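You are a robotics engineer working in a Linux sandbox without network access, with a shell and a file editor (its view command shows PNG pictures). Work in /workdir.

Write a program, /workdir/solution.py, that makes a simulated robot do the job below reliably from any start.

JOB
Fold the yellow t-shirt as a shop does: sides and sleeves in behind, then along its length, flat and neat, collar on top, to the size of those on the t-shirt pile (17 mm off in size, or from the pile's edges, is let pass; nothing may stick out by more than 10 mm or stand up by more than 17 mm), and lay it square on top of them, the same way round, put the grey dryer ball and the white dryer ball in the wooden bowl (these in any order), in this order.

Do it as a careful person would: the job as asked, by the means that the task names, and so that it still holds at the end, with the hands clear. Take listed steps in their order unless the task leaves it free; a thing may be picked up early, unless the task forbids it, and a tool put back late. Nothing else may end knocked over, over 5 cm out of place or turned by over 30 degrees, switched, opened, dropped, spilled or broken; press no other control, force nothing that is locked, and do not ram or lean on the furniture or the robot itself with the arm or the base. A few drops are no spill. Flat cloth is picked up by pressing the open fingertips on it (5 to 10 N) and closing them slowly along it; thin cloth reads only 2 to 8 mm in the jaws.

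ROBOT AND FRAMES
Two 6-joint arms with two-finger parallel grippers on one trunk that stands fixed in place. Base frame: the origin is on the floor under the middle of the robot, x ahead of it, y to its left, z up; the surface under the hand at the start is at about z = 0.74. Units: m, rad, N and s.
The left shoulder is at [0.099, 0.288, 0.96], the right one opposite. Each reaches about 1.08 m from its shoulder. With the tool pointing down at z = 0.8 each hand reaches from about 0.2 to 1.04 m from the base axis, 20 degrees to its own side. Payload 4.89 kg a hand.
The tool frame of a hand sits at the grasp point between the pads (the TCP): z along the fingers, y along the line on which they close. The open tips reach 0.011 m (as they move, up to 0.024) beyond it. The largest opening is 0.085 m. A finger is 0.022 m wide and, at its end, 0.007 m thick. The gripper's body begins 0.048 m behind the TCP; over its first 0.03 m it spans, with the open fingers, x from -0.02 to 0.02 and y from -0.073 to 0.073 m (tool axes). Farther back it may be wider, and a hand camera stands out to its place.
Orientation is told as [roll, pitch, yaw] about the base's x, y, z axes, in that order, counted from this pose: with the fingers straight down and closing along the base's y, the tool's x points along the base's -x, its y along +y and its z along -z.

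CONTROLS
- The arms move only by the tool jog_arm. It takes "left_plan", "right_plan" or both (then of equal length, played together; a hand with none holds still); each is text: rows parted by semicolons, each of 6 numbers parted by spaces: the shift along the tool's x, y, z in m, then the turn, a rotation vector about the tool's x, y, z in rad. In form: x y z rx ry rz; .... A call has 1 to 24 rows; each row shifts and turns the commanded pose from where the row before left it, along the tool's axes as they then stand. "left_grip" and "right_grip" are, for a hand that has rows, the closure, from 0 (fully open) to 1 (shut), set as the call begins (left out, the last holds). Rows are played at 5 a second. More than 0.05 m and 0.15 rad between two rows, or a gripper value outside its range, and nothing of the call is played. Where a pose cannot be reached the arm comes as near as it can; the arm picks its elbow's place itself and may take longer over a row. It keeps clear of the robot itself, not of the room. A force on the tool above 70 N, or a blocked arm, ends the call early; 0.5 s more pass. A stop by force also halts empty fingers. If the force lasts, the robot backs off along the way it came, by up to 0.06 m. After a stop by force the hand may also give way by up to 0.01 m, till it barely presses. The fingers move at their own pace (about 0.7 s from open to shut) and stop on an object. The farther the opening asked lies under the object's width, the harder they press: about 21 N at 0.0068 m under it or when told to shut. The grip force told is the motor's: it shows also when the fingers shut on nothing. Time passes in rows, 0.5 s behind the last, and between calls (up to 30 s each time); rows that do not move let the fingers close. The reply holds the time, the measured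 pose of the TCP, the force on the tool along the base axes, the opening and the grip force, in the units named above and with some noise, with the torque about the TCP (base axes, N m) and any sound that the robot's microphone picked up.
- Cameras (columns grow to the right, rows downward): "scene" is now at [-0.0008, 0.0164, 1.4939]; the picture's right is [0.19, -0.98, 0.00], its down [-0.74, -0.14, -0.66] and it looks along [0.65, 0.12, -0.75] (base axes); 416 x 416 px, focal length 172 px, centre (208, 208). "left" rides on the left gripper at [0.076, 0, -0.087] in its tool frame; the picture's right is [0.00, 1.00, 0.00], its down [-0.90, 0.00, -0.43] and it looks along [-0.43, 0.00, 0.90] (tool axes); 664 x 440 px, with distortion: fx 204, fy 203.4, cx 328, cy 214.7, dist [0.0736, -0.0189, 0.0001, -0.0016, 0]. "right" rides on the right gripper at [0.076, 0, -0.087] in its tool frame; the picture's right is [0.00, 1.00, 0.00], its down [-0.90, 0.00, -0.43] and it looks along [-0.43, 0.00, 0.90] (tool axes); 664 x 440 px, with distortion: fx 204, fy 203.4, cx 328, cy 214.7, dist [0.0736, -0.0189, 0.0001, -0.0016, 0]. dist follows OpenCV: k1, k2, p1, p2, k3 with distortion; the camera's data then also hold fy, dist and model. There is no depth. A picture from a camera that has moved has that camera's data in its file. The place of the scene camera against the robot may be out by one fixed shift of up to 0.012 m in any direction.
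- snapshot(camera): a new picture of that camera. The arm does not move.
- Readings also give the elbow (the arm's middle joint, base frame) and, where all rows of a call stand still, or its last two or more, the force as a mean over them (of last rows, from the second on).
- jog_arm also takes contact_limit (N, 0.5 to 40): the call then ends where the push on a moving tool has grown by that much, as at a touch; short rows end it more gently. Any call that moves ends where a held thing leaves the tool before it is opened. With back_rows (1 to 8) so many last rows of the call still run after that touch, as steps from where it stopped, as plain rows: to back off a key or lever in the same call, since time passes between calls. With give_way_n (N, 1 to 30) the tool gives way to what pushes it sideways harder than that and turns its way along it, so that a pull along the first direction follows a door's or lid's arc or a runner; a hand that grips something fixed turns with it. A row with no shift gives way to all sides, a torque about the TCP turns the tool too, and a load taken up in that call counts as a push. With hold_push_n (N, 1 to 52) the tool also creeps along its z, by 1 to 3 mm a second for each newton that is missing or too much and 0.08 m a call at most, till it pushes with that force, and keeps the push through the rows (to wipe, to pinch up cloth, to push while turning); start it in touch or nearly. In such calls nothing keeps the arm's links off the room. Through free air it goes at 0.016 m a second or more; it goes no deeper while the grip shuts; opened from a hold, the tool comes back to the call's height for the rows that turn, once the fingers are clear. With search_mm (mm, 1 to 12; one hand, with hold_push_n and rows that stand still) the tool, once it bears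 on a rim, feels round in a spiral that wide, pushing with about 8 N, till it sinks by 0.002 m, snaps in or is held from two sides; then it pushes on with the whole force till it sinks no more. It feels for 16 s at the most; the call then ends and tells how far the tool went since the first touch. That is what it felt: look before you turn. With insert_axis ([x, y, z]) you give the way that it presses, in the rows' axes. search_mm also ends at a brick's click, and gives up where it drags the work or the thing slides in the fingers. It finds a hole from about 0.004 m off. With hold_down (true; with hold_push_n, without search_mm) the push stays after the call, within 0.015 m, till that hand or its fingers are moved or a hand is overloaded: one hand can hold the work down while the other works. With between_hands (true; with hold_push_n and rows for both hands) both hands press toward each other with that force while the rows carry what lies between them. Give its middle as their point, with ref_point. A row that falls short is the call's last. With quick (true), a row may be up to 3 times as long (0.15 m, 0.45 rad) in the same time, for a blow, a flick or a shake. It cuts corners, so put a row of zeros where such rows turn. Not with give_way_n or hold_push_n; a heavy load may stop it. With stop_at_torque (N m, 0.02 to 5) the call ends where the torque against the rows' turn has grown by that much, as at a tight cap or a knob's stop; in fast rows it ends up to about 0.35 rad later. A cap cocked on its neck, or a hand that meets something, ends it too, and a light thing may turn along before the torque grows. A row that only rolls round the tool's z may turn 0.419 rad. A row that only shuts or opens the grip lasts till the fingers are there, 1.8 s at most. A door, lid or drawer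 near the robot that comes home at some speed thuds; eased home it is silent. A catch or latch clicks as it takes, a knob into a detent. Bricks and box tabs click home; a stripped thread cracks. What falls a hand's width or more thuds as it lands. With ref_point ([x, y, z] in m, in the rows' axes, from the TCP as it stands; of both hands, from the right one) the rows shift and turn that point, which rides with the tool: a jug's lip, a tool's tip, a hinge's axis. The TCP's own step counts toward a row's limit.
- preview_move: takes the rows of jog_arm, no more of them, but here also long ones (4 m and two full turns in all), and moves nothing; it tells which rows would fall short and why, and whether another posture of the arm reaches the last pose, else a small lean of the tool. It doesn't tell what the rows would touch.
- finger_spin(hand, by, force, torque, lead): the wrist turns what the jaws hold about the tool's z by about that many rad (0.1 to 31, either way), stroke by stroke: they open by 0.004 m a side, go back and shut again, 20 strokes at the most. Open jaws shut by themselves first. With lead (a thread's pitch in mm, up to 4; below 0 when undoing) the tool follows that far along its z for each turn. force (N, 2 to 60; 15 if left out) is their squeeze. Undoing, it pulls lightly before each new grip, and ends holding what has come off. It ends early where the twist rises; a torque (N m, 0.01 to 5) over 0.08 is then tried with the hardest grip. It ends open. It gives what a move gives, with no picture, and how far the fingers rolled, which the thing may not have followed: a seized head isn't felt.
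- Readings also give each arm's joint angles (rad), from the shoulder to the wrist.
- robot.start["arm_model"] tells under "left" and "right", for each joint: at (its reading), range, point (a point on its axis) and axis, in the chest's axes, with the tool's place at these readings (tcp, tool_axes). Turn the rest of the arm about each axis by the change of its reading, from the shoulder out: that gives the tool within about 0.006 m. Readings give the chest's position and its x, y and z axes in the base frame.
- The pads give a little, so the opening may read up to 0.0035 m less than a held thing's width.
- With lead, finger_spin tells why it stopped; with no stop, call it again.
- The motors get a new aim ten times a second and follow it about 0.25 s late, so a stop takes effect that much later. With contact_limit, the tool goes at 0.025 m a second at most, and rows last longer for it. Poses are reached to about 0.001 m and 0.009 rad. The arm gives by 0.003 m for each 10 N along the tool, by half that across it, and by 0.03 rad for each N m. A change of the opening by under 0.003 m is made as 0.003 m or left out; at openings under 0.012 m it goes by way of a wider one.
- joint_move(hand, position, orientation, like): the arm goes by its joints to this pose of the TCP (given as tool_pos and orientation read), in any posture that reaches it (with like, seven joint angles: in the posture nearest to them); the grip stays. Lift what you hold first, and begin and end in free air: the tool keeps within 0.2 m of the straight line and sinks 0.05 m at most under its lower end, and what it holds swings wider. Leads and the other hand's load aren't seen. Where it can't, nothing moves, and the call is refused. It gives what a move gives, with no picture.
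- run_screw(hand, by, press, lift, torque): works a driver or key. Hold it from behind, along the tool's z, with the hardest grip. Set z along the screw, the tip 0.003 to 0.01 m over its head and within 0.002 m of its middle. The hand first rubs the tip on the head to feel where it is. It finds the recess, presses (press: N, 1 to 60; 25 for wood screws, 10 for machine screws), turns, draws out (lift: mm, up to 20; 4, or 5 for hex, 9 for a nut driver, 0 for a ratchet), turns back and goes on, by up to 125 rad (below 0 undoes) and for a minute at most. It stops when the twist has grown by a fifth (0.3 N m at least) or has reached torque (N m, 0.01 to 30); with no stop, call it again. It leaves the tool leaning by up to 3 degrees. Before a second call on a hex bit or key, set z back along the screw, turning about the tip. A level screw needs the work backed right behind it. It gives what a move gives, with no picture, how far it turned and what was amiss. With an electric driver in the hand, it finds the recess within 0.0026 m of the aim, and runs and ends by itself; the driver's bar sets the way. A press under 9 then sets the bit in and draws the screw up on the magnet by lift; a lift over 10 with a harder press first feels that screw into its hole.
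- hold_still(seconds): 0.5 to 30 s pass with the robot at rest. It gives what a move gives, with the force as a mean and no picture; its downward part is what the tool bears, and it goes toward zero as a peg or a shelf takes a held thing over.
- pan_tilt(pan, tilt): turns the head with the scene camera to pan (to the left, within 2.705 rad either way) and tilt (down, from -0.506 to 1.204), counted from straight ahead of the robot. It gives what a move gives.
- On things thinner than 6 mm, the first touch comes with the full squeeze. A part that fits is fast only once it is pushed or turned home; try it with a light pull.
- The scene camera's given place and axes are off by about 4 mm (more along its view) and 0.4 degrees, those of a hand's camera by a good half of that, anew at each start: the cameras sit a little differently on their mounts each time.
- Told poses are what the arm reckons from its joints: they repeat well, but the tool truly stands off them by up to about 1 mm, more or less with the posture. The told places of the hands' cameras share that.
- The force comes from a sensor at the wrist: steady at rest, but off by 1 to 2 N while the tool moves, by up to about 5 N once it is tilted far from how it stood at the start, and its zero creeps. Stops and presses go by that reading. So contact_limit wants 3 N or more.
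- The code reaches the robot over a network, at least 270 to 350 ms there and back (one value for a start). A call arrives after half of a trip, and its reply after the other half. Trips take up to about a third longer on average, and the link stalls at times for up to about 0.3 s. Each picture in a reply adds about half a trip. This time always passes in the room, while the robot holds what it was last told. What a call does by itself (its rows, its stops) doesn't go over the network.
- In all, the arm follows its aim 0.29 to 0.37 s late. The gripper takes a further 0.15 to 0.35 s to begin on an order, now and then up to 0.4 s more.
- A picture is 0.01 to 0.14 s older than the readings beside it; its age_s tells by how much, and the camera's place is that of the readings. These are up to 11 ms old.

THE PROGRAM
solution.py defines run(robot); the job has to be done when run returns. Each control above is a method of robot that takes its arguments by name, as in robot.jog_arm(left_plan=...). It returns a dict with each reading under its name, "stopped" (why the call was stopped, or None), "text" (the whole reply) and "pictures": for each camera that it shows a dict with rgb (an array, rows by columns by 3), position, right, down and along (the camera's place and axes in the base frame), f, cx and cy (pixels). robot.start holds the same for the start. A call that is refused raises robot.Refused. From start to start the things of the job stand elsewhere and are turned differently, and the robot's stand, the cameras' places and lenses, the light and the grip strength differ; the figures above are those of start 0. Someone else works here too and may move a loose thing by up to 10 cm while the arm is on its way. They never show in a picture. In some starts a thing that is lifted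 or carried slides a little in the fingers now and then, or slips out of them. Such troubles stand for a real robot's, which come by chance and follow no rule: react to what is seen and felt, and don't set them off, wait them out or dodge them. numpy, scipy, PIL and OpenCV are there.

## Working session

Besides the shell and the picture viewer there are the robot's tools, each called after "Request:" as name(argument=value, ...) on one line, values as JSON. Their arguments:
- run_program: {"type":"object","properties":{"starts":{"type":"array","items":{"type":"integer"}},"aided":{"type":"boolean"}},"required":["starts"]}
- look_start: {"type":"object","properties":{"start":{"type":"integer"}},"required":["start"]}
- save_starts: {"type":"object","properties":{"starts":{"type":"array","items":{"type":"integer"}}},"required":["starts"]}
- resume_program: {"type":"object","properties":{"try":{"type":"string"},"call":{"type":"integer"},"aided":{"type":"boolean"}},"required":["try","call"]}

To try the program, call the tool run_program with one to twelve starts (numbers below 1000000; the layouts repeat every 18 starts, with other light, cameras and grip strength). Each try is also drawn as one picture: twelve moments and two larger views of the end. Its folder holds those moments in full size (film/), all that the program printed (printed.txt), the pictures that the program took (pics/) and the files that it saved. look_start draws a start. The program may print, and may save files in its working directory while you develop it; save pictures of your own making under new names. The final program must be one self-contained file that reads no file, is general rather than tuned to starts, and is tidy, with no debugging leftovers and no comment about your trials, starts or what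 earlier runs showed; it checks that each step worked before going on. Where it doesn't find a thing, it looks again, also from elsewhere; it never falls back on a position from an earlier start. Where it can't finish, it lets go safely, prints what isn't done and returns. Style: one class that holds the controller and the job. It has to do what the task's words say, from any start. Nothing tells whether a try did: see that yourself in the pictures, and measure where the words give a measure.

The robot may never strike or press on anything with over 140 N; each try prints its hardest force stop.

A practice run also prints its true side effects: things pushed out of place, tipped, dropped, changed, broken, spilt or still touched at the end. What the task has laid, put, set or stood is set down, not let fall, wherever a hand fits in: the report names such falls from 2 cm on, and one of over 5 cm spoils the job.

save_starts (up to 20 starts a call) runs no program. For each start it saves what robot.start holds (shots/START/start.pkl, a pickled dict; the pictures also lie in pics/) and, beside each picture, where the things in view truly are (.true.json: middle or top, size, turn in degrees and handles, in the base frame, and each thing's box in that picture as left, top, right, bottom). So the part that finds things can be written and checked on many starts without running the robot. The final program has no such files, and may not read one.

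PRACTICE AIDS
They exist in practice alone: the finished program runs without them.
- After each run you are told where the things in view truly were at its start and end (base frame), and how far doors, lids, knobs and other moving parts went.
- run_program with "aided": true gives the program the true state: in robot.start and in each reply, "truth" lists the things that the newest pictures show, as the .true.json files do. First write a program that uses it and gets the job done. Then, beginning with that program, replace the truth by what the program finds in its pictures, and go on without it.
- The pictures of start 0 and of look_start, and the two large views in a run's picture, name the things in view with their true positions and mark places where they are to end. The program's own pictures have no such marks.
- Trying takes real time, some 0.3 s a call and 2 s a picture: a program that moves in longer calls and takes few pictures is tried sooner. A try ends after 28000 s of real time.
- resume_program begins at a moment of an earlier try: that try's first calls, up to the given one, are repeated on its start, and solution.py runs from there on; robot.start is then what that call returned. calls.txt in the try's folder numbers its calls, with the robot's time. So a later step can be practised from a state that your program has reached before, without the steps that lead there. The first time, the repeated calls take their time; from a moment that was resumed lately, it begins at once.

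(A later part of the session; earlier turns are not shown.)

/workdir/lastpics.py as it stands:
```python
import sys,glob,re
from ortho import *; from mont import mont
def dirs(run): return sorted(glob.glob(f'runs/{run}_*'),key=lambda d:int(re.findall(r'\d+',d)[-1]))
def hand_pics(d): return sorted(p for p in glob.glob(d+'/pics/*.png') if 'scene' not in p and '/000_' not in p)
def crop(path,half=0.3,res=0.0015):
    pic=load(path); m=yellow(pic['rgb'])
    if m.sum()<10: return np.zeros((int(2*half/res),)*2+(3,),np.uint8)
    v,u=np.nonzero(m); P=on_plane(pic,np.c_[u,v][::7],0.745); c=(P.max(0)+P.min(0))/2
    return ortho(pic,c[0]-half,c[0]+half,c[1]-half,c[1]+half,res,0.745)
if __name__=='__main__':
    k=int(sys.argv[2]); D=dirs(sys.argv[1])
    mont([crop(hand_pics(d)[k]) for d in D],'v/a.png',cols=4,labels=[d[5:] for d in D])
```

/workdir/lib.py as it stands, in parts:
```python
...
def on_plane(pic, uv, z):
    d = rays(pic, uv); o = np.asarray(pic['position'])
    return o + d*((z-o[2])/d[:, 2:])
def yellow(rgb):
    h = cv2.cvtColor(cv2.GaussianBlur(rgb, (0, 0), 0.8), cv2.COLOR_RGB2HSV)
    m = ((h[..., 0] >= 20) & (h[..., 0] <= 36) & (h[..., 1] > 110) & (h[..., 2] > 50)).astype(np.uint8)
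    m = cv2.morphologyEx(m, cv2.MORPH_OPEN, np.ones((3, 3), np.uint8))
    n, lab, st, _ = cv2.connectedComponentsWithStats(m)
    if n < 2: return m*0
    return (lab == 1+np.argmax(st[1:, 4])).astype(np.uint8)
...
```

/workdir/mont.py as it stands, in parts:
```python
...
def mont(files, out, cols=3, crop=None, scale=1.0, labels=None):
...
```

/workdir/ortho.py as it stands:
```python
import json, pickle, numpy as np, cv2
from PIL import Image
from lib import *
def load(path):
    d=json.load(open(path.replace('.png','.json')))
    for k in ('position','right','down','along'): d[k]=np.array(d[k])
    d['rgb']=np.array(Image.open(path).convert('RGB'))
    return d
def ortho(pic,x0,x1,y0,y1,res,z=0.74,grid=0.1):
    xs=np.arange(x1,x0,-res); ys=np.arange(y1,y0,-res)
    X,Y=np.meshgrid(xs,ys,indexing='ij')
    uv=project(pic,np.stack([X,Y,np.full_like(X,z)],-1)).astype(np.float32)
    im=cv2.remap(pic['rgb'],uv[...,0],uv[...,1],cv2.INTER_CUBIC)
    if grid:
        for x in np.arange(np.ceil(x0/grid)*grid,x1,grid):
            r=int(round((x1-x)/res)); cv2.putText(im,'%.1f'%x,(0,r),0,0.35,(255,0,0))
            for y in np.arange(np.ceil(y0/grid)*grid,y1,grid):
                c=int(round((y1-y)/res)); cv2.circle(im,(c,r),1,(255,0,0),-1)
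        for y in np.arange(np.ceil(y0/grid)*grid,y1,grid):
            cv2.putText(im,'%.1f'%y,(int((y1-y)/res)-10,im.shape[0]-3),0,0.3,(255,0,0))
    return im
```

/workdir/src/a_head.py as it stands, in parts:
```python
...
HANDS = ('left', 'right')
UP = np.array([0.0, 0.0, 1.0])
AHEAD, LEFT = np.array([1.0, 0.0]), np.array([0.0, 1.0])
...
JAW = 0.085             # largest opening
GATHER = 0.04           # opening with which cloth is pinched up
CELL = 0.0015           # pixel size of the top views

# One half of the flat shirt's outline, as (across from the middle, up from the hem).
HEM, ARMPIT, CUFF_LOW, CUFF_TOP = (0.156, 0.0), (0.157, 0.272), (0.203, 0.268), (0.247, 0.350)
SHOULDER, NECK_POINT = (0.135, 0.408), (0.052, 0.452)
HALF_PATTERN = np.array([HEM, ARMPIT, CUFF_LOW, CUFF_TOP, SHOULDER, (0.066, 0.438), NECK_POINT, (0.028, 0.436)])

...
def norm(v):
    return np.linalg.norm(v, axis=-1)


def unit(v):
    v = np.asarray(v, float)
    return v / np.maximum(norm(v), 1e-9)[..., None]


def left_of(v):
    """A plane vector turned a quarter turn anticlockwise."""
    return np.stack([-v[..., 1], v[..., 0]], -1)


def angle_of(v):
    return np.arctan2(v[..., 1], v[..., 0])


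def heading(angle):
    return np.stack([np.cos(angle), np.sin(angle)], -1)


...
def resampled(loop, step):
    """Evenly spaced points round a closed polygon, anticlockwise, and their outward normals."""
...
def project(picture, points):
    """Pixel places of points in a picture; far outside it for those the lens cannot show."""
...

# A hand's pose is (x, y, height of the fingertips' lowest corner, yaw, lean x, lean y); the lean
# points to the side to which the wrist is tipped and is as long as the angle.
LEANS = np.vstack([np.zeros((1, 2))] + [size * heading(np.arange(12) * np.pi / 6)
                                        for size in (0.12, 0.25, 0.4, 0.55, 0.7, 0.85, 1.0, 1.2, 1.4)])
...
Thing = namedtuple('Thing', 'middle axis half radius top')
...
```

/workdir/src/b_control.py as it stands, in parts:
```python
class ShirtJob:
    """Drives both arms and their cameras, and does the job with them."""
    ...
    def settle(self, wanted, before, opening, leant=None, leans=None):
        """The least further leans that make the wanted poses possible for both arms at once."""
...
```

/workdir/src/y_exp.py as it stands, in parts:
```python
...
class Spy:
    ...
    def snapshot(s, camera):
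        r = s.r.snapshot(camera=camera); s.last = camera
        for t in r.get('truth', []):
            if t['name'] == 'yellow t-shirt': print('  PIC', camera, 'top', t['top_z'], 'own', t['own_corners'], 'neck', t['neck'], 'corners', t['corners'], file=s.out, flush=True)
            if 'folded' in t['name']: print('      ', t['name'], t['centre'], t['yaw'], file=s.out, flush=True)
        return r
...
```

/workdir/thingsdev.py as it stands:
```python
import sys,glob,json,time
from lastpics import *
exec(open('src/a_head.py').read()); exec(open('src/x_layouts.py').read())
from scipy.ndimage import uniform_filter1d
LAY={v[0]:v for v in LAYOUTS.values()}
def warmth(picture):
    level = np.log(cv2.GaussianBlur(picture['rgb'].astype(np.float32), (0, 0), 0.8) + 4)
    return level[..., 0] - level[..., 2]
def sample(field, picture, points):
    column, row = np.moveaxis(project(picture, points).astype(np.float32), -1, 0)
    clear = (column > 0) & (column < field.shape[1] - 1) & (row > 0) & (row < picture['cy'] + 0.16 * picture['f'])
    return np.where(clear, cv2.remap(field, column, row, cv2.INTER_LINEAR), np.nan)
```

View /workdir/v/a.png

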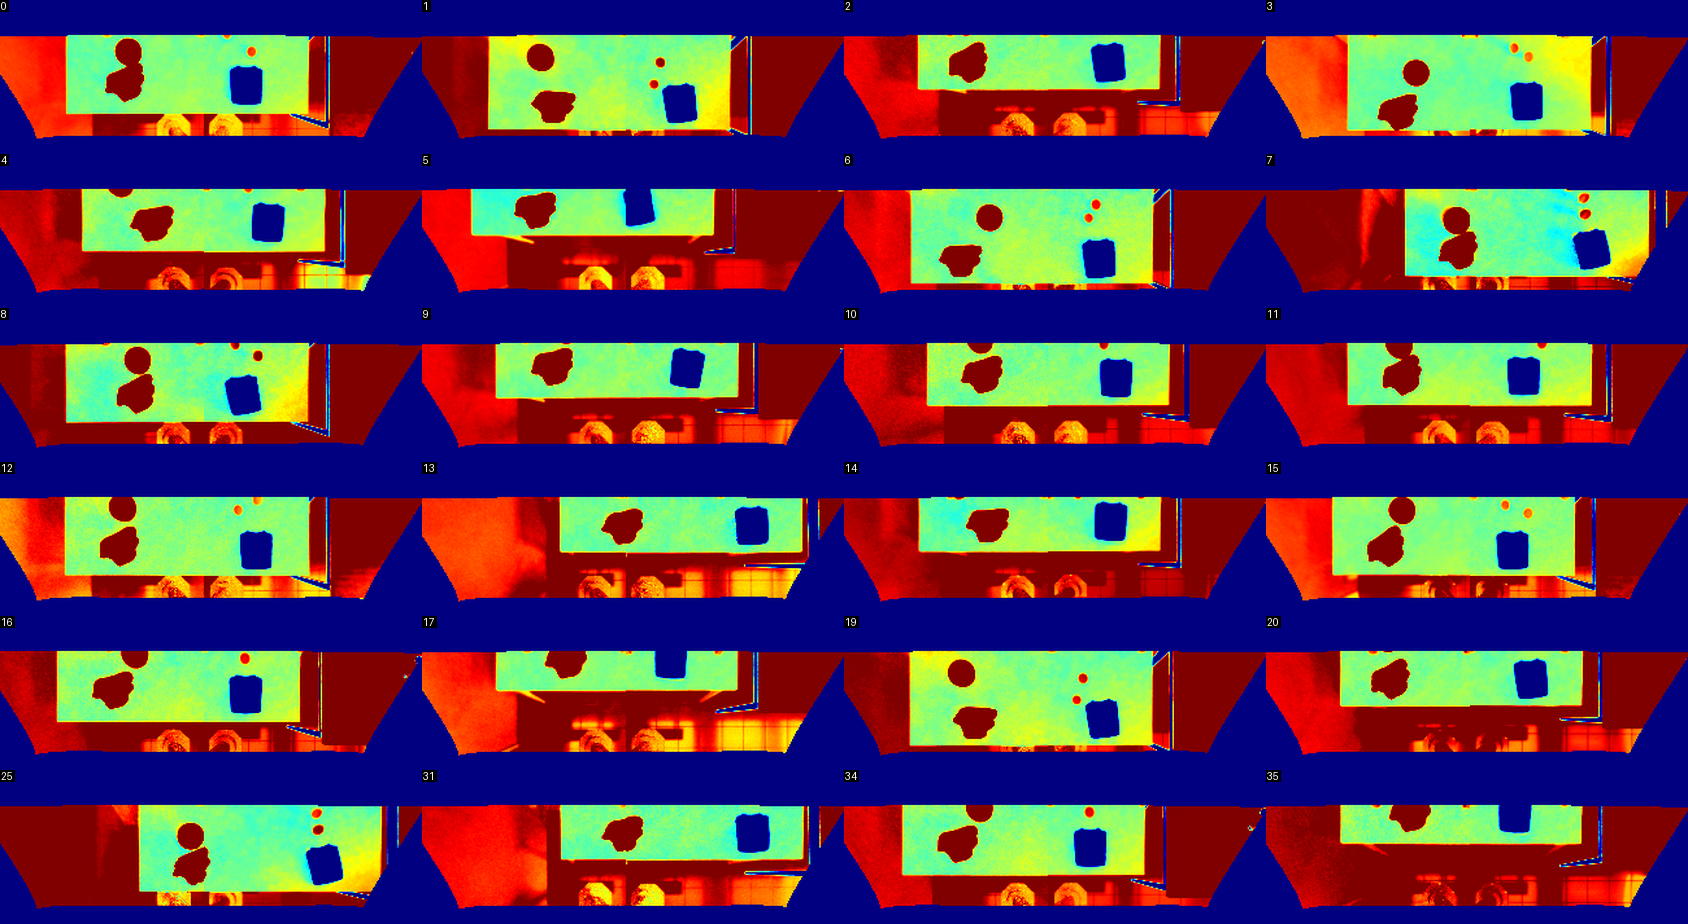

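```bash
cd /workdir; python3 - <<'E'
s=open('src/a_head.py').read()
s=s.replace('''CELL = 0.0015           # pixel size of the top views
''','''CELL = 0.0015           # pixel size of the top views
TABLE_DEPTH = 0.76
PILE_HEIGHT, PILE_HALF = 0.042, np.array([0.1145, 0.0945])
BOWL_HEIGHT, BOWL_RADIUS, BOWL_FLOOR = 0.046, 0.071, 0.006
BALL_RADIUS = 0.025
''')
s=s.replace('''

# A hand's pose is''','''

def sample(field, picture, points):
    """A picture's field at a table of points; NaN where they are out of view or behind the fingers."""
    column, row = project(picture, points).astype(np.float32).transpose(2, 0, 1)
    clear = (column > 0) & (column < field.shape[1] - 1) & (row > 0) & (row < picture['cy'] + 0.16 * picture['f'])
    values = cv2.remap(field.astype(np.float32), column, row, cv2.INTER_LINEAR)
    values[~clear] = np.nan
    return values


def warmth(picture):
    """How much redder than blue each pixel is, which light and shade hardly change."""
    level = np.log(cv2.GaussianBlur(picture['rgb'].astype(np.float32), (0, 0), 0.8) + 4)
    return level[..., 0] - level[..., 2]


def hsv(picture):
    return cv2.split(cv2.cvtColor(cv2.GaussianBlur(picture['rgb'], (0, 0), 0.7), cv2.COLOR_RGB2HSV))


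def level_grid(low, high, step, z):
    """Points on a level rectangle, in rows along x and columns along y."""
    xs, ys = (np.arange(a, b, step) for a, b in zip(low, high))
    return np.stack(np.meshgrid(xs, ys, [z], indexing='ij'), -1)[:, :, 0]


def ring(middle, radius, count=8):
    """Points on a circle round one place, or round each of several."""
    return (np.atleast_2d(middle)[:, None] + radius * heading(np.arange(count) * 2 * np.pi / count)).reshape(-1, 2)


def distance_to(thing, points):
    """How far points in the table's plane lie outside a thing."""
    offset = (points - thing.middle) @ np.array([thing.axis, left_of(thing.axis)]).T
    return norm(np.maximum(np.abs(offset) - thing.half, 0)) - thing.radius


def box_corners(thing):
    return thing.middle + ([[1, 1], [1, -1], [-1, -1], [-1, 1]] * thing.half) @ [thing.axis, left_of(thing.axis)]


# A hand's pose is''')
open('src/a_head.py','w').write(s)
E
cat > src/c_things.py <<'E'

    # ---- Seeing the table and the things on it ----

    def overlook(self, x, ys, height):
        """Pictures from both hands, held high over the table."""
        wanted = {hand: np.r_[x, y, self.table + height, 0, 0, 0] for hand, y in zip(HANDS, ys)}
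        self.travel(self.settle(wanted, self.aim, JAW)[0], JAW, rest=1)
        return [self.robot.snapshot(camera=hand)['pictures'][hand] for hand in HANDS]

    def table_in(self, pictures):
        """The corners of the table, whose top is bluer than all round it, or None."""
        grid = level_grid((0.05, -1.4), (1.1, 1.2), 0.005, self.table)
        ahead = (grid[..., 0] > 0.58) & (np.abs(grid[..., 1] + 0.1) < 0.35)
        left, right = (view - np.nanmedian(view[ahead]) for view in (sample(warmth(p), p, grid) for p in pictures))
        mask = np.abs(np.where(grid[..., 1] > -0.05, left, right)) < 0.11
        mask = cv2.morphologyEx(mask.astype(np.uint8), cv2.MORPH_OPEN, np.ones((7, 7), np.uint8))
        xs, ys = grid[mask.sum(1) > 150, 0, 0], grid[0, mask.sum(0) > 16, 1]
        if len(xs) < 20 or len(ys) < 150:
            return None
        return np.array([xs[0], ys[0]]), np.array([xs[0] + TABLE_DEPTH, ys[-1]])

    def patch(self, picture, mask, middle, half, height):
        """The largest patch of a picture's mask, as seen on a level over the table; None if there is none."""
        grid = level_grid(np.subtract(middle, half), np.add(middle, half), CELL, self.table + height)
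        view = sample(mask, picture, grid)
        mask = cv2.morphologyEx((view > 0.5).astype(np.uint8), cv2.MORPH_OPEN, np.ones((3, 3), np.uint8))
        loop = max(cv2.findContours(mask, cv2.RETR_EXTERNAL, cv2.CHAIN_APPROX_NONE)[0], key=cv2.contourArea, default=None)
        if loop is None or cv2.contourArea(loop) * CELL ** 2 < 0.004:
            return None
        inside = cv2.drawContours(np.zeros_like(mask), [loop], -1, 1, -1)
        points = grid[loop[:, 0, 1], loop[:, 0, 0], :2]
        edge, normals = resampled(np.mean([np.roll(points, k, 0) for k in range(-2, 3)], 0), 0.003)
        return SimpleNamespace(
            edge=edge, normals=normals, area=inside.sum() * CELL ** 2, middle=grid[inside > 0, :2].mean(0), picture=picture,
            points=grid[inside > 0], whole=np.isfinite(view[cv2.dilate(inside, np.ones((5, 5), np.uint8)) > 0]).all())

    def pile_in(self, picture, middle, half):
        """The pile of shirts, with its axis toward the collar, or None."""
        hue, saturation, _ = hsv(picture)
        around = sample(warmth(picture), picture, level_grid(*self.bounds, 0.02, self.table))
        top = self.patch(picture, (hue > 98) & (hue < 120) & (warmth(picture) < np.nanmedian(around) - 0.33),
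                         middle, half, PILE_HEIGHT - 0.006)
        if top is None or not top.whole or not 0.75 < top.area / (4 * PILE_HALF.prod()) < 1.35:
            return None
        _, size, turn = cv2.minAreaRect(np.float32(top.edge))
        axis = heading(np.radians(turn + 90 * (size[1] > size[0])))
        for _ in range(2):
            u, v = np.array([axis, left_of(axis)]) @ (top.edge - top.middle).T
            sides = [np.polyfit(u[part], v[part], 1) for part in ((np.abs(u) < 0.075) & (side * v > 0) for side in (1, -1))]
            axis = heading(angle_of(axis) + np.mean(sides, 0)[0])
        ends = [side * u[(np.abs(v) < 0.075) & (side * u > 0)] for side in (1, -1)]
        axis = axis * np.sign(np.std(ends[0]) - np.std(ends[1]))
        seen = (top.edge - top.middle) @ np.array([axis, left_of(axis)]).T
        low, high = np.percentile(seen, [1, 99], axis=0)
        return Thing(top.middle + (low + high) / 2 @ [axis, left_of(axis)], axis, PILE_HALF, 0.0, self.table + PILE_HEIGHT)

    def discs(self, picture, middle, half, height, radius, contrast, solid):
        """Places of round things in a picture, clearest first, with their contrast all round.

        contrast gives it from the warmth inside and outside a thing's edge. The edge is a level
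        circle, or for a solid ball a circle that faces the camera.
        """
        field = warmth(picture)

        def contrasts(centres, band):
            normal = unit(centres - picture['position']) if solid else np.tile(UP, (len(centres), 1))
            first = unit(np.cross(normal, [1.0, 0, 0]))
            spokes = ring([0, 0], radius, 16) @ np.stack([first, np.cross(normal, first)], 1)
            inner, outer = (sample(field, picture, centres[:, None] + spokes * size) for size in (1 - band, 1 + band))
            return np.nan_to_num(contrast(inner, outer), nan=-1.0)

        centres = level_grid(np.maximum(np.subtract(middle, half), self.bounds[0]),
                             np.minimum(np.add(middle, half), self.bounds[1] - [0.1, 0]), radius / 4, self.table + height).reshape(-1, 3)
        scores, found = np.sort(contrasts(centres, 0.35), 1)[:, 3], []
        while len(centres) and scores.max() > 0.05 and len(found) < 4:
            centre, score = centres[scores.argmax()], scores.max()
            scores[norm(centres - centre) < 1.5 * radius] = -1
            near = centre + level_grid((-0.4, -0.4), (0.41, 0.41), 0.04, 0).reshape(-1, 3) * radius
            fit = np.clip(contrasts(near, 0.12), 0, 1.5 * score).mean(1)
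            found.append((score, near[fit > 0.97 * fit.max() - 1e-6, :2].mean(0)))
        return found

    def bowl_in(self, picture, middle, half):
        found = self.discs(picture, middle, half, BOWL_HEIGHT - 0.004, BOWL_RADIUS, lambda inner, outer: inner - outer, False)
        hue = hsv(picture)[0]
        for score, place in found:
            inside = np.c_[ring(place, 0.055, 16), np.full(16, self.table + BOWL_HEIGHT)]
            if score > 0.3 and 6 < np.median(sample(hue, picture, inside[None])) < 19:
                return Thing(place, AHEAD, np.zeros(2), BOWL_RADIUS + 0.003, self.table + BOWL_HEIGHT + 0.002)
        return None

    def balls_in(self, picture, middle, half):
        """Places of the dryer balls on the table: they are a little warmer in colour than it."""
        found = self.discs(picture, middle, half, BALL_RADIUS, BALL_RADIUS,
                           lambda inner, outer: np.where(inner - outer.min(1, keepdims=True) < 0.5, inner - outer, -1), True)
        return found
E
cat > t2.py <<'E'
from thingsdev import *
exec(open('src/a_head.py').read()+open('src/b_control.py').read()+open('src/c_things.py').read())
import warnings
def truth(n):
    T={}
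    for f in glob.glob(f'shots/{n%18}/pics/*.true.json'):
        for t in json.load(open(f))['things']: T.setdefault(t['name'],t)
    return T
c=ShirtJob.__new__(ShirtJob); c.table=0.74
for d in dirs('016')+dirs('017'):
    n=int(re.findall(r'\d+',d)[-1]); P=[load(h) for h in hand_pics(d)]; _,front,yc,bowl,pile,balls=LAY[n%18]
    if n%18==5: pile=(0.667,-0.133,11)
    if n%18==13: pile=(0.605,-0.811,2)
    t=time.process_time()
    c.bounds=c.table_in(P[:2]); mid=np.mean(c.bounds,0); half=(c.bounds[1]-c.bounds[0])/2
    out=[str(n),'T',np.round([c.bounds[0][0]-front,c.bounds[0][1]-yc+0.75,c.bounds[1][1]-yc-0.75],3)]
    def pe(p): return None if p is None else np.round(np.r_[(p.middle-pile[:2])*1000,np.degrees(angle_of(p.axis))-pile[2]],1)
    out+=['pile',pe(c.pile_in(P[1],mid,half)),pe(c.pile_in(P[6],pile[:2],0.25))]
    def be(p): return None if p is None else np.round((p.middle-bowl)*1000)
    out+=['bowl',be(c.bowl_in(P[2],mid,half)),be(c.bowl_in(P[3],mid,half)),be(c.bowl_in(P[7],bowl,0.15)) if len(P)>7 else '']
    def ba(F): return ' '.join('%.2f:%s'%(s,np.round(min((p-b for b in balls),key=norm)*1000).astype(int)) for s,p in F)
    out+=['\n     balls L',ba(c.balls_in(P[2],mid,half)),'R',ba(c.balls_in(P[3],mid,half)),'near',ba(c.balls_in(P[4],balls[0],0.12)),'|',ba(c.balls_in(P[5],balls[1],0.12)),'%.1fs'%(time.process_time()-t)]
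    print(*out)
E
python3 t2.py
```

```text
0 T [0.005 0.025 0.015] pile [-3.4  1.2  0.1] [-2.   1.4  0.5] bowl [1. 1.] None [ 2. -2.] 
     balls L 0.15:[0 3] 0.06:[-347  595] R 0.17:[0 0] 0.14:[0 2] near 0.19:[0 0] | 0.16:[0 0] 0.2s
1 T [0.015 0.025 0.01 ] pile [-1.9  3.4  0.9] [-1.2  3.1  1. ] bowl [ 0. -2.] None [ 1. -2.] 
     balls L 0.20:[-7 -1] 0.16:[-7 -1] R 0.22:[-1  1] 0.20:[-1  1] near 0.20:[0 2] | 0.25:[0 2] 0.2s
2 T [0.01  0.03  0.015] pile [-4.3  4.9  0.5] [2.3 1.5 0.5] bowl [1. 2.] None [2. 1.] 
     balls L 0.19:[-2  1] 0.08:[-4 12] R 0.19:[1 3] 0.18:[3 6] near 0.20:[4 1] | 0.19:[4 1] 0.2s
3 T [0.01 0.02 0.02] pile [-2.2 -1.5  1. ] [-2.4 -2.1  1.1] bowl [-2.  2.] None [-1.  1.] 
     balls L 0.10:[-7  8] 0.08:[-7  9] R 0.16:[-2 -7] 0.09:[-1 -3] near 0.17:[ 0 -2] 0.10:[1 1] | 0.20:[-2 -5] 0.10:[ 0 -2] 0.2s
4 T [ 0.005 -0.21   0.025] pile [-5.7 -0.1  0.6] [-3.  -1.1  0.7] bowl [2. 2.] None [ 3. -0.] 
     balls L 0.16:[2 1] R 0.17:[-2 -3] 0.14:[0 2] near 0.19:[ 0 -3] | 0.15:[-1 -1] 0.2s
5 T [0.025 0.075 0.07 ] pile None None bowl [4. 2.] None [ 3. -0.] 
     balls L 0.20:[4 1] 0.17:[4 0] R 0.21:[4 3] 0.20:[4 2] near 0.20:[ 4 -2] | 0.23:[ 4 -2] 0.2s
6 T [0.015 0.02  0.01 ] pile [-0.9 -2.2  0.8] [-0.6 -2.4  1. ] bowl [ 2. -2.] [2. 4.] [ 2. -2.] 
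     balls L 0.18:[ 2 -2] 0.14:[ 1 -4] R 0.20:[ 1 -2] 0.20:[ 0 -3] 0.05:[  3 567] near 0.20:[ 0 -2] 0.18:[ 0 -3] | 0.20:[ 1 -2] 0.14:[ 3 -3] 0.2s
7 T [0.01  0.015 0.015] pile [-5.5 -3.7  2.2] [-5.5 -3.3  1.4] bowl [-3. -2.] None  
     balls L 0.15:[  1 -10] 0.14:[ 1 -9] R 0.22:[-4 -5] 0.19:[-6 -6] near 0.19:[-3 -4] | 0.23:[-3 -4] 0.2s
8 T [-0.     0.035  0.025] pile [-5.   0.2  0.5] [-1.7  0.3  1. ] bowl [-2.  2.] [ -3. -28.] [-2.  1.] 
     balls L 0.16:[-1  4] R 0.24:[-2 -1] 0.19:[-2 -3] near 0.21:[ 0 -2] | 0.25:[-1 -1] 0.2s
9 T [-0.     0.08   0.065] pile [-5.8  2.4  0.9] [-1.9 -1.9  1.2] bowl [0. 2.] None [2. 2.] 
     balls L 0.20:[ 3 -1] 0.19:[2 0] 0.08:[-376  600] R 0.20:[0 1] 0.19:[-1 -1] 0.10:[-90 499] near 0.20:[-1 -2] | 0.22:[-2 -2] 0.2s
10 T [0.005 0.02  0.01 ] pile [-3.5 -2.6  0.9] [ 0.3 -3.2  1.1] bowl [-1. -5.] None [-1. -3.] 
     balls L 0.19:[ -3 -12] 0.17:[ -4 -11] R 0.21:[ 1 -4] 0.19:[ 0 -5] near 0.20:[ 3 -4] | 0.22:[ 3 -3] 0.2s
11 T [ 0.005 -0.02  -0.02 ] pile [-5.9 -3.9  0.5] [-0.6 -3.   0.9] bowl [5. 2.] None [4. 2.] 
     balls L 0.18:[3 0] R 0.19:[ 0 -5] 0.18:[ 2 -4] near 0.20:[ 2 -3] | 0.19:[ 2 -3] 0.2s
12 T [0.015 0.01  0.02 ] pile [-3.1 -2.3  1.5] [-2.1 -2.3  1.3] bowl [4. 4.] None [ 2. -1.] 
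     balls L 0.15:[0 6] 0.09:[-1 10] R 0.14:[ 0 -2] 0.09:[1 1] 0.05:[ 14 655] near 0.16:[ 0 -2] 0.12:[0 0] | 0.14:[ 1 -3] 0.10:[ 0 -2] 0.2s
13 T [-0.005  0.035  0.02 ] pile [-10.3  10.4   2.2] [-4.8  2.5  1.3] bowl [-2.  4.] None [2. 2.] 
     balls L 0.17:[-3 11] 0.13:[-4 10] R 0.17:[-5  4] 0.11:[-2  7] near 0.17:[-1  2] 0.14:[-2  4] | 0.19:[-2  1] 0.12:[-2  2] 0.2s
14 T [ 0.01   0.015 -0.   ] pile [-3.6  1.3  1.6] [ 0.3 -1.   1.4] bowl [-1.  0.] None [-0. -0.] 
     balls L 0.14:[-1  0] R 0.21:[2 0] 0.20:[ 3 -3] near 0.19:[2 0] | 0.23:[ 2 -1] 0.2s
15 T [0.015 0.025 0.01 ] pile [-5.6 -1.9  0.8] [-2.3  0.   1. ] bowl [ 3. -1.] [  0. -12.] [ 5. -3.] 
     balls L 0.14:[ 2 -3] 0.07:[-310  699] R 0.15:[-2 -2] 0.11:[-1  0] near 0.16:[0 0] | 0.12:[ 0 -1] 0.2s
16 T [-0.     0.045  0.04 ] pile [-5.4  1.6  0.9] [-2.2  2.   0.9] bowl [-2.  0.] [-0. 10.] [ 1. -1.] 
     balls L 0.19:[-4  3] 0.08:[-360  587] R 0.20:[-2  1] 0.17:[-1  4] near 0.20:[-2  1] | 0.17:[-1  2] 0.2s
17 T [ 0.005 -0.34  -0.005] pile None [-0.6  1.2  0.9] bowl [-4.  0.] [3. 1.] [2. 1.] 
     balls L 0.14:[-7 -2] 0.10:[-7 -4] R 0.14:[0 2] 0.09:[1 5] near 0.15:[0 0] 0.10:[1 4] | 0.15:[ 0 -2] 0.09:[0 1] 0.3s
19 T [0.015 0.025 0.015] pile [ 1.8 -1.   1. ] [ 0.1 -1.5  1.2] bowl [2. 3.] None [2. 1.] 
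     balls L 0.20:[ 0 -1] 0.17:[-1 -2] 0.06:[-126  673] R 0.20:[ 0 -3] 0.19:[ 2 -3] 0.07:[155 652] near 0.20:[ 2 -2] | 0.21:[ 2 -2] 0.2s
20 T [0.01  0.025 0.015] pile [-6.4  1.1  0.4] [-1.7  0.6  0.3] bowl [-3. -0.] None [-1.  2.] 
     balls L 0.18:[-4 -1] 0.06:[-3 14] R 0.19:[-1 -1] 0.14:[2 2] near 0.20:[0 0] | 0.16:[0 0] 0.2s
25 T [0.015 0.025 0.02 ] pile [-1.8  4.9  1.7] [-0.5  0.9  1.2] bowl [ 0. -2.] None  
     balls L 0.24:[5 1] 0.18:[ 4 -1] R 0.27:[0 0] 0.19:[-1  0] near 0.22:[0 0] | 0.27:[0 0] 0.2s
31 T [-0.     0.025  0.02 ] pile [-6.2  6.3  1.9] [-2.5  1.9  1.2] bowl [ 2. -2.] None [-0. -0.] 
     balls L 0.17:[ 3 10] 0.16:[4 6] R 0.20:[-1  1] 0.16:[0 6] near 0.19:[0 0] 0.19:[-1  1] | 0.20:[-1  1] 0.17:[-1  2] 0.2s
34 T [0.005 0.045 0.03 ] pile [-1.8 -1.8  0.9] [ 0.2 -1.4  1. ] bowl [2. 0.] [ 1. -7.] [ 2. -1.] 
     balls L 0.17:[-1 -2] 0.08:[-358  583] R 0.19:[-1 -4] 0.19:[ 1 -1] near 0.21:[ 1 -1] | 0.19:[1 0] 0.2s
35 T [ 0.01   0.015 -0.01 ] pile None [-0.7  1.   0.7] bowl [1. 1.] [6. 8.] [ 1. -1.] 
     balls L 0.16:[-3  8] 0.16:[-3 13] R 0.21:[0 0] 0.17:[1 4] near 0.21:[ 0 -1] 0.15:[1 2] | 0.21:[ 0 -2] 0.17:[0 1] 0.2s
```

```bash
cd /workdir; python3 - <<'E'
from lastpics import *
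ims=[];L=[]
for s in (0,12,15,33):
    H=hand_pics(f'runs/013_start{s}')
    p=load(H[-8]); v,u=np.nonzero(yellow(p['rgb'])); P=on_plane(p,np.c_[u,v][::7],0.745); c=(P.max(0)+P.min(0))/2
    for k in (-8,-6,-4):
        ims.append(ortho(load(H[k]),c[0]-0.25,c[0]+0.25,c[1]-0.27,c[1]+0.27,0.0012,0.745,0.05)); L.append('%d %d'%(s,k))
mont(ims,'v/a.png',cols=3,labels=L)
E
grep -v '^\[' runs/013_start0/log.txt | tail -32 | cut -c1-220; grep '^\[' runs/013_start0/log.txt | tail -36 | head -26 | cut -c1-200
```

```text
fit 0.46 hem 0.00 neck 0.88 top [0.86 0.54] area 0.056 print 1 [0.014 0.044]
  PIC right top 0.78 own [[0.368, 0.176, 0.75], [0.364, -0.127, 0.748], [0.632, -0.17, 0.761], [0.686, 0.208, 0.745]] neck [0.547, 0.025, 0.742] corners [[0.686, 0.219, 0.748], [0.368, 0.176, 0.75], [0.364, -0.127, 0.748
fit 0.78 hem 1.00 neck 0.00 top [0.29 0.48] area 0.095 print 0 [0.088 0.05 ]
  PIC right top 0.768 own [[0.346, 0.154, 0.741], [0.333, -0.13, 0.742], [0.645, -0.125, 0.741], [0.641, 0.165, 0.741]] neck [0.762, 0.024, 0.742] corners [[0.709, -0.144, 0.744], [0.708, 0.192, 0.748], [0.337, 0.157, 0.
fit 1.12 hem 0.77 neck 1.00 top [0.54 0.36] area 0.135 print 1 [0.059 0.058]
PAIR
  PIC right top 0.768 own [[0.346, 0.154, 0.741], [0.333, -0.13, 0.742], [0.645, -0.125, 0.741], [0.641, 0.165, 0.741]] neck [0.762, 0.024, 0.742] corners [[0.709, -0.144, 0.744], [0.708, 0.192, 0.748], [0.337, 0.157, 0.
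  PIC right top 0.769 own [[0.343, 0.16, 0.742], [0.335, -0.015, 0.742], [0.668, 0.034, 0.741], [0.64, 0.165, 0.741]] neck [0.762, 0.019, 0.751] corners [[0.746, -0.065, 0.746], [0.711, 0.183, 0.748], [0.336, 0.156, 0.75
       folded blue t-shirt [0.473, -0.317, 0.771] -90.0
       folded green t-shirt [0.472, -0.326, 0.75] -93.0
   line [-0.0033 -0.0046] dev [-0.0023  0.0041]
PAIR
  PIC right top 0.769 own [[0.343, 0.16, 0.742], [0.335, -0.015, 0.742], [0.668, 0.034, 0.741], [0.64, 0.165, 0.741]] neck [0.762, 0.019, 0.751] corners [[0.746, -0.065, 0.746], [0.711, 0.183, 0.748], [0.336, 0.156, 0.75
       folded blue t-shirt [0.473, -0.317, 0.771] -90.0
  PIC right top 0.776 own [[0.334, 0.094, 0.742], [0.336, -0.015, 0.742], [0.668, 0.035, 0.741], [0.665, 0.012, 0.759]] neck [0.761, 0.02, 0.749] corners [[0.746, -0.065, 0.744], [0.738, 0.121, 0.75], [0.337, 0.125, 0.74
       folded blue t-shirt [0.473, -0.317, 0.771] -90.0
       folded green t-shirt [0.472, -0.326, 0.75] -93.0
   line [-0.0026  0.0005] dev [-0.0017  0.0035]
   line [-0.0026 -0.0135] dev [-0.0036  0.0111]
   widths [0.1858 0.1778]
PAIR
  PIC right top 0.776 own [[0.334, 0.094, 0.742], [0.336, -0.015, 0.742], [0.668, 0.035, 0.741], [0.665, 0.012, 0.759]] neck [0.761, 0.02, 0.749] corners [[0.746, -0.065, 0.744], [0.738, 0.121, 0.75], [0.337, 0.125, 0.74
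       folded blue t-shirt [0.473, -0.317, 0.771] -90.0
       folded green t-shirt [0.472, -0.326, 0.75] -93.0
   length 0.4398
  PIC right top 0.819 own [[0.55, -0.241, 0.785], [0.567, -0.406, 0.798], [0.518, -0.324, 0.791], [0.495, -0.3, 0.802]] neck [0.566, -0.313, 0.79] corners [[0.547, -0.435, 0.803], [0.542, -0.205, 0.797], [0.364, -0.224, 
       folded blue t-shirt [0.473, -0.317, 0.771] -90.0
       folded green t-shirt [0.472, -0.326, 0.75] -93.0
PAIR
  PIC right top 0.819 own [[0.55, -0.241, 0.785], [0.567, -0.406, 0.798], [0.518, -0.324, 0.791], [0.495, -0.3, 0.802]] neck [0.566, -0.313, 0.79] corners [[0.547, -0.435, 0.803], [0.542, -0.205, 0.797], [0.364, -0.224, 
       folded blue t-shirt [0.473, -0.317, 0.771] -90.0
       folded green t-shirt [0.472, -0.326, 0.75] -93.0
[339] t 30.1 n4 o0.040  |l [0.467, 0.332, 0.74, -1.412, 0.0, 0.0] F9.9 w0.0403 |r [0.542, -0.061, 0.74, -0.925, 0.0, 0.0] F3.2 w0.0403
[381] t 31.9 n4 o0.000  |l [0.467, 0.332, 0.741, -1.412, 0.0, 0.0] F10.1 w0.0059 |r [0.542, -0.061, 0.739, -0.925, 0.0, 0.0] F6.0 w0.0056
[531] t 35.5 n13 o0.000  |l [0.302, 0.225, 1.037, -1.6, 0.04, 0.0] F0.6 w0.0048 |r [0.302, -0.185, 1.037, -1.113, 0.04, 0.0] F0.0 w0.0048
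[662] t 38.9 n12 o0.000  |l [0.64, 0.225, 0.744, -1.6, 0.4, 0.0] F0.9 w0.0048 |r [0.64, -0.185, 0.744, -1.113, 0.4, 0.0] F0.0 w0.0045
[720] t 41.2 n7 o0.030  |l [0.665, 0.225, 0.844, -1.6, 0.4, 0.0] F-0.4 w0.0297 |r [0.665, -0.185, 0.844, -1.113, 0.4, 0.0] F-0.5 w0.0305
[731] t 43.6 n6 o0.085  |l [0.48, 0.52, 0.99, 0.0, 0.0, 0.0] F0.4 w0.0851 |r [0.539, 0.021, 1.074, 0.0, 0.12, 0.0] F-0.4 w0.0851
[748] t 47.2 n8 o0.040  |l [0.378, 0.154, 0.76, -0.007, 0.0, 0.0] F0.1 w0.04 |r [0.379, -0.107, 0.76, -0.007, 0.0, 0.0] F0.3 w0.0403
[771] t 49.0 n4 o0.040  |l [0.378, 0.154, 0.74, -0.007, 0.0, 0.0] F8.2 w0.0409 |r [0.379, -0.107, 0.74, -0.007, 0.0, 0.0] F5.7 w0.0409
[821] t 51.2 n6 o0.000  |l [0.378, 0.14, 0.74, -0.007, 0.0, 0.0] F8.8 w0.0039 |r [0.379, -0.093, 0.739, -0.007, 0.0, 0.0] F9.0 w0.0048
[907] t 55.6 n17 o0.000  |l [0.836, 0.137, 1.185, -0.008, -0.217, 0.125] F0.2 w0.0039 |r [0.836, -0.097, 1.185, -0.008, -0.2, -0.346] F-0.5 w0.0045
[984] t 59.9 n17 o0.000  |l [0.346, 0.137, 0.74, -0.008, 0.0, 0.0] F7.2 w0.0039 |r [0.346, -0.097, 0.74, -0.008, 0.0, 0.0] F6.8 w0.0039
[1014] t 62.3 n7 o0.046  |l [0.346, 0.154, 0.84, -0.008, 0.0, 0.0] F-0.1 w0.0465 |r [0.346, -0.114, 0.84, -0.008, 0.0, 0.0] F-0.8 w0.0459
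[1018] t 64.5 n5 o0.085  |l [0.596, 0.516, 0.99, 0.0, 0.0, 0.0] F0.4 w0.0851 |r [0.607, -0.004, 1.191, 0.0, 0.104, -0.06] F-0.3 w0.0848
[1023] t 66.5 n2 o0.085  |r [0.607, -0.093, 1.186, 0.0, 0.104, -0.06] F0.4 w0.0848
[1029] t 70.2 n10 o0.040  |l [0.345, -0.071, 0.76, -0.005, 0.0, 0.0] F0.7 w0.0403 |r [0.727, -0.073, 0.76, -0.005, 0.0, 0.0] F0.4 w0.04
[1045] t 72.0 n4 o0.040  |l [0.345, -0.071, 0.74, -0.005, 0.0, 0.0] F6.1 w0.0409 |r [0.727, -0.073, 0.74, -0.005, 0.0, 0.0] F3.8 w0.0403
[1165] t 78.6 n4 o0.000  |l [0.345, -0.071, 0.739, -0.005, 0.0, 0.0] F7.7 w0.0039 |r [0.727, -0.073, 0.739, -0.005, 0.0, 0.0] F6.0 w0.0053
[1239] t 82.8 n16 o0.000  |l [0.345, -0.056, 0.744, -0.005, -0.004, -0.7] F0.0 w0.0039 |r [0.727, -0.058, 0.744, -0.005, -0.064, -0.596] F-0.1 w0.0045
[1264] t 85.4 n8 o0.022  |l [0.345, -0.091, 0.844, -0.005, -0.004, -0.7] F-0.7 w0.0221 |r [0.727, -0.093, 0.844, -0.005, -0.064, -0.596] F-0.4 w0.0224
[1268] t 88.1 n8 o0.085  |l [0.578, 0.612, 0.99, 0.0, 0.0, 0.0] F0.0 w0.0851 |r [0.552, 0.007, 0.994, -1.571, -0.0, -0.12] F-0.2 w0.0851
[1273] t 90.1 n2 o0.085  |r [0.642, 0.007, 0.994, -1.571, -0.0, -0.12] F0.2 w0.0851
[1285] t 93.6 n9 o0.040  |l [0.721, 0.122, 0.76, -0.002, 0.0, 0.0] F0.8 w0.0403 |r [0.347, 0.123, 0.76, -0.002, 0.0, 0.0] F0.4 w0.0403
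[1302] t 95.4 n4 o0.040  |l [0.721, 0.122, 0.74, -0.002, 0.0, 0.0] F4.5 w0.0403 |r [0.347, 0.123, 0.74, -0.002, 0.0, 0.0] F6.0 w0.0409
[1358] t 98.8 n4 o0.000  |l [0.721, 0.122, 0.739, -0.002, 0.0, 0.0] F8.8 w0.0036 |r [0.347, 0.123, 0.739, -0.002, 0.0, 0.0] F6.1 w0.0036
[1453] t 103.0 n16 o0.000  |l [0.721, 0.107, 0.744, -0.002, 0.001, 0.7] F1.0 w0.0036 |r [0.347, 0.108, 0.744, -0.002, 0.001, 0.7] F0.4 w0.0036
[1488] t 105.7 n8 o0.022  |l [0.721, 0.142, 0.844, -0.002, -0.059, 0.596] F1.0 w0.0224 |r [0.347, 0.143, 0.844, -0.002, 0.105, 0.64] F-0.5 w0.0216
```

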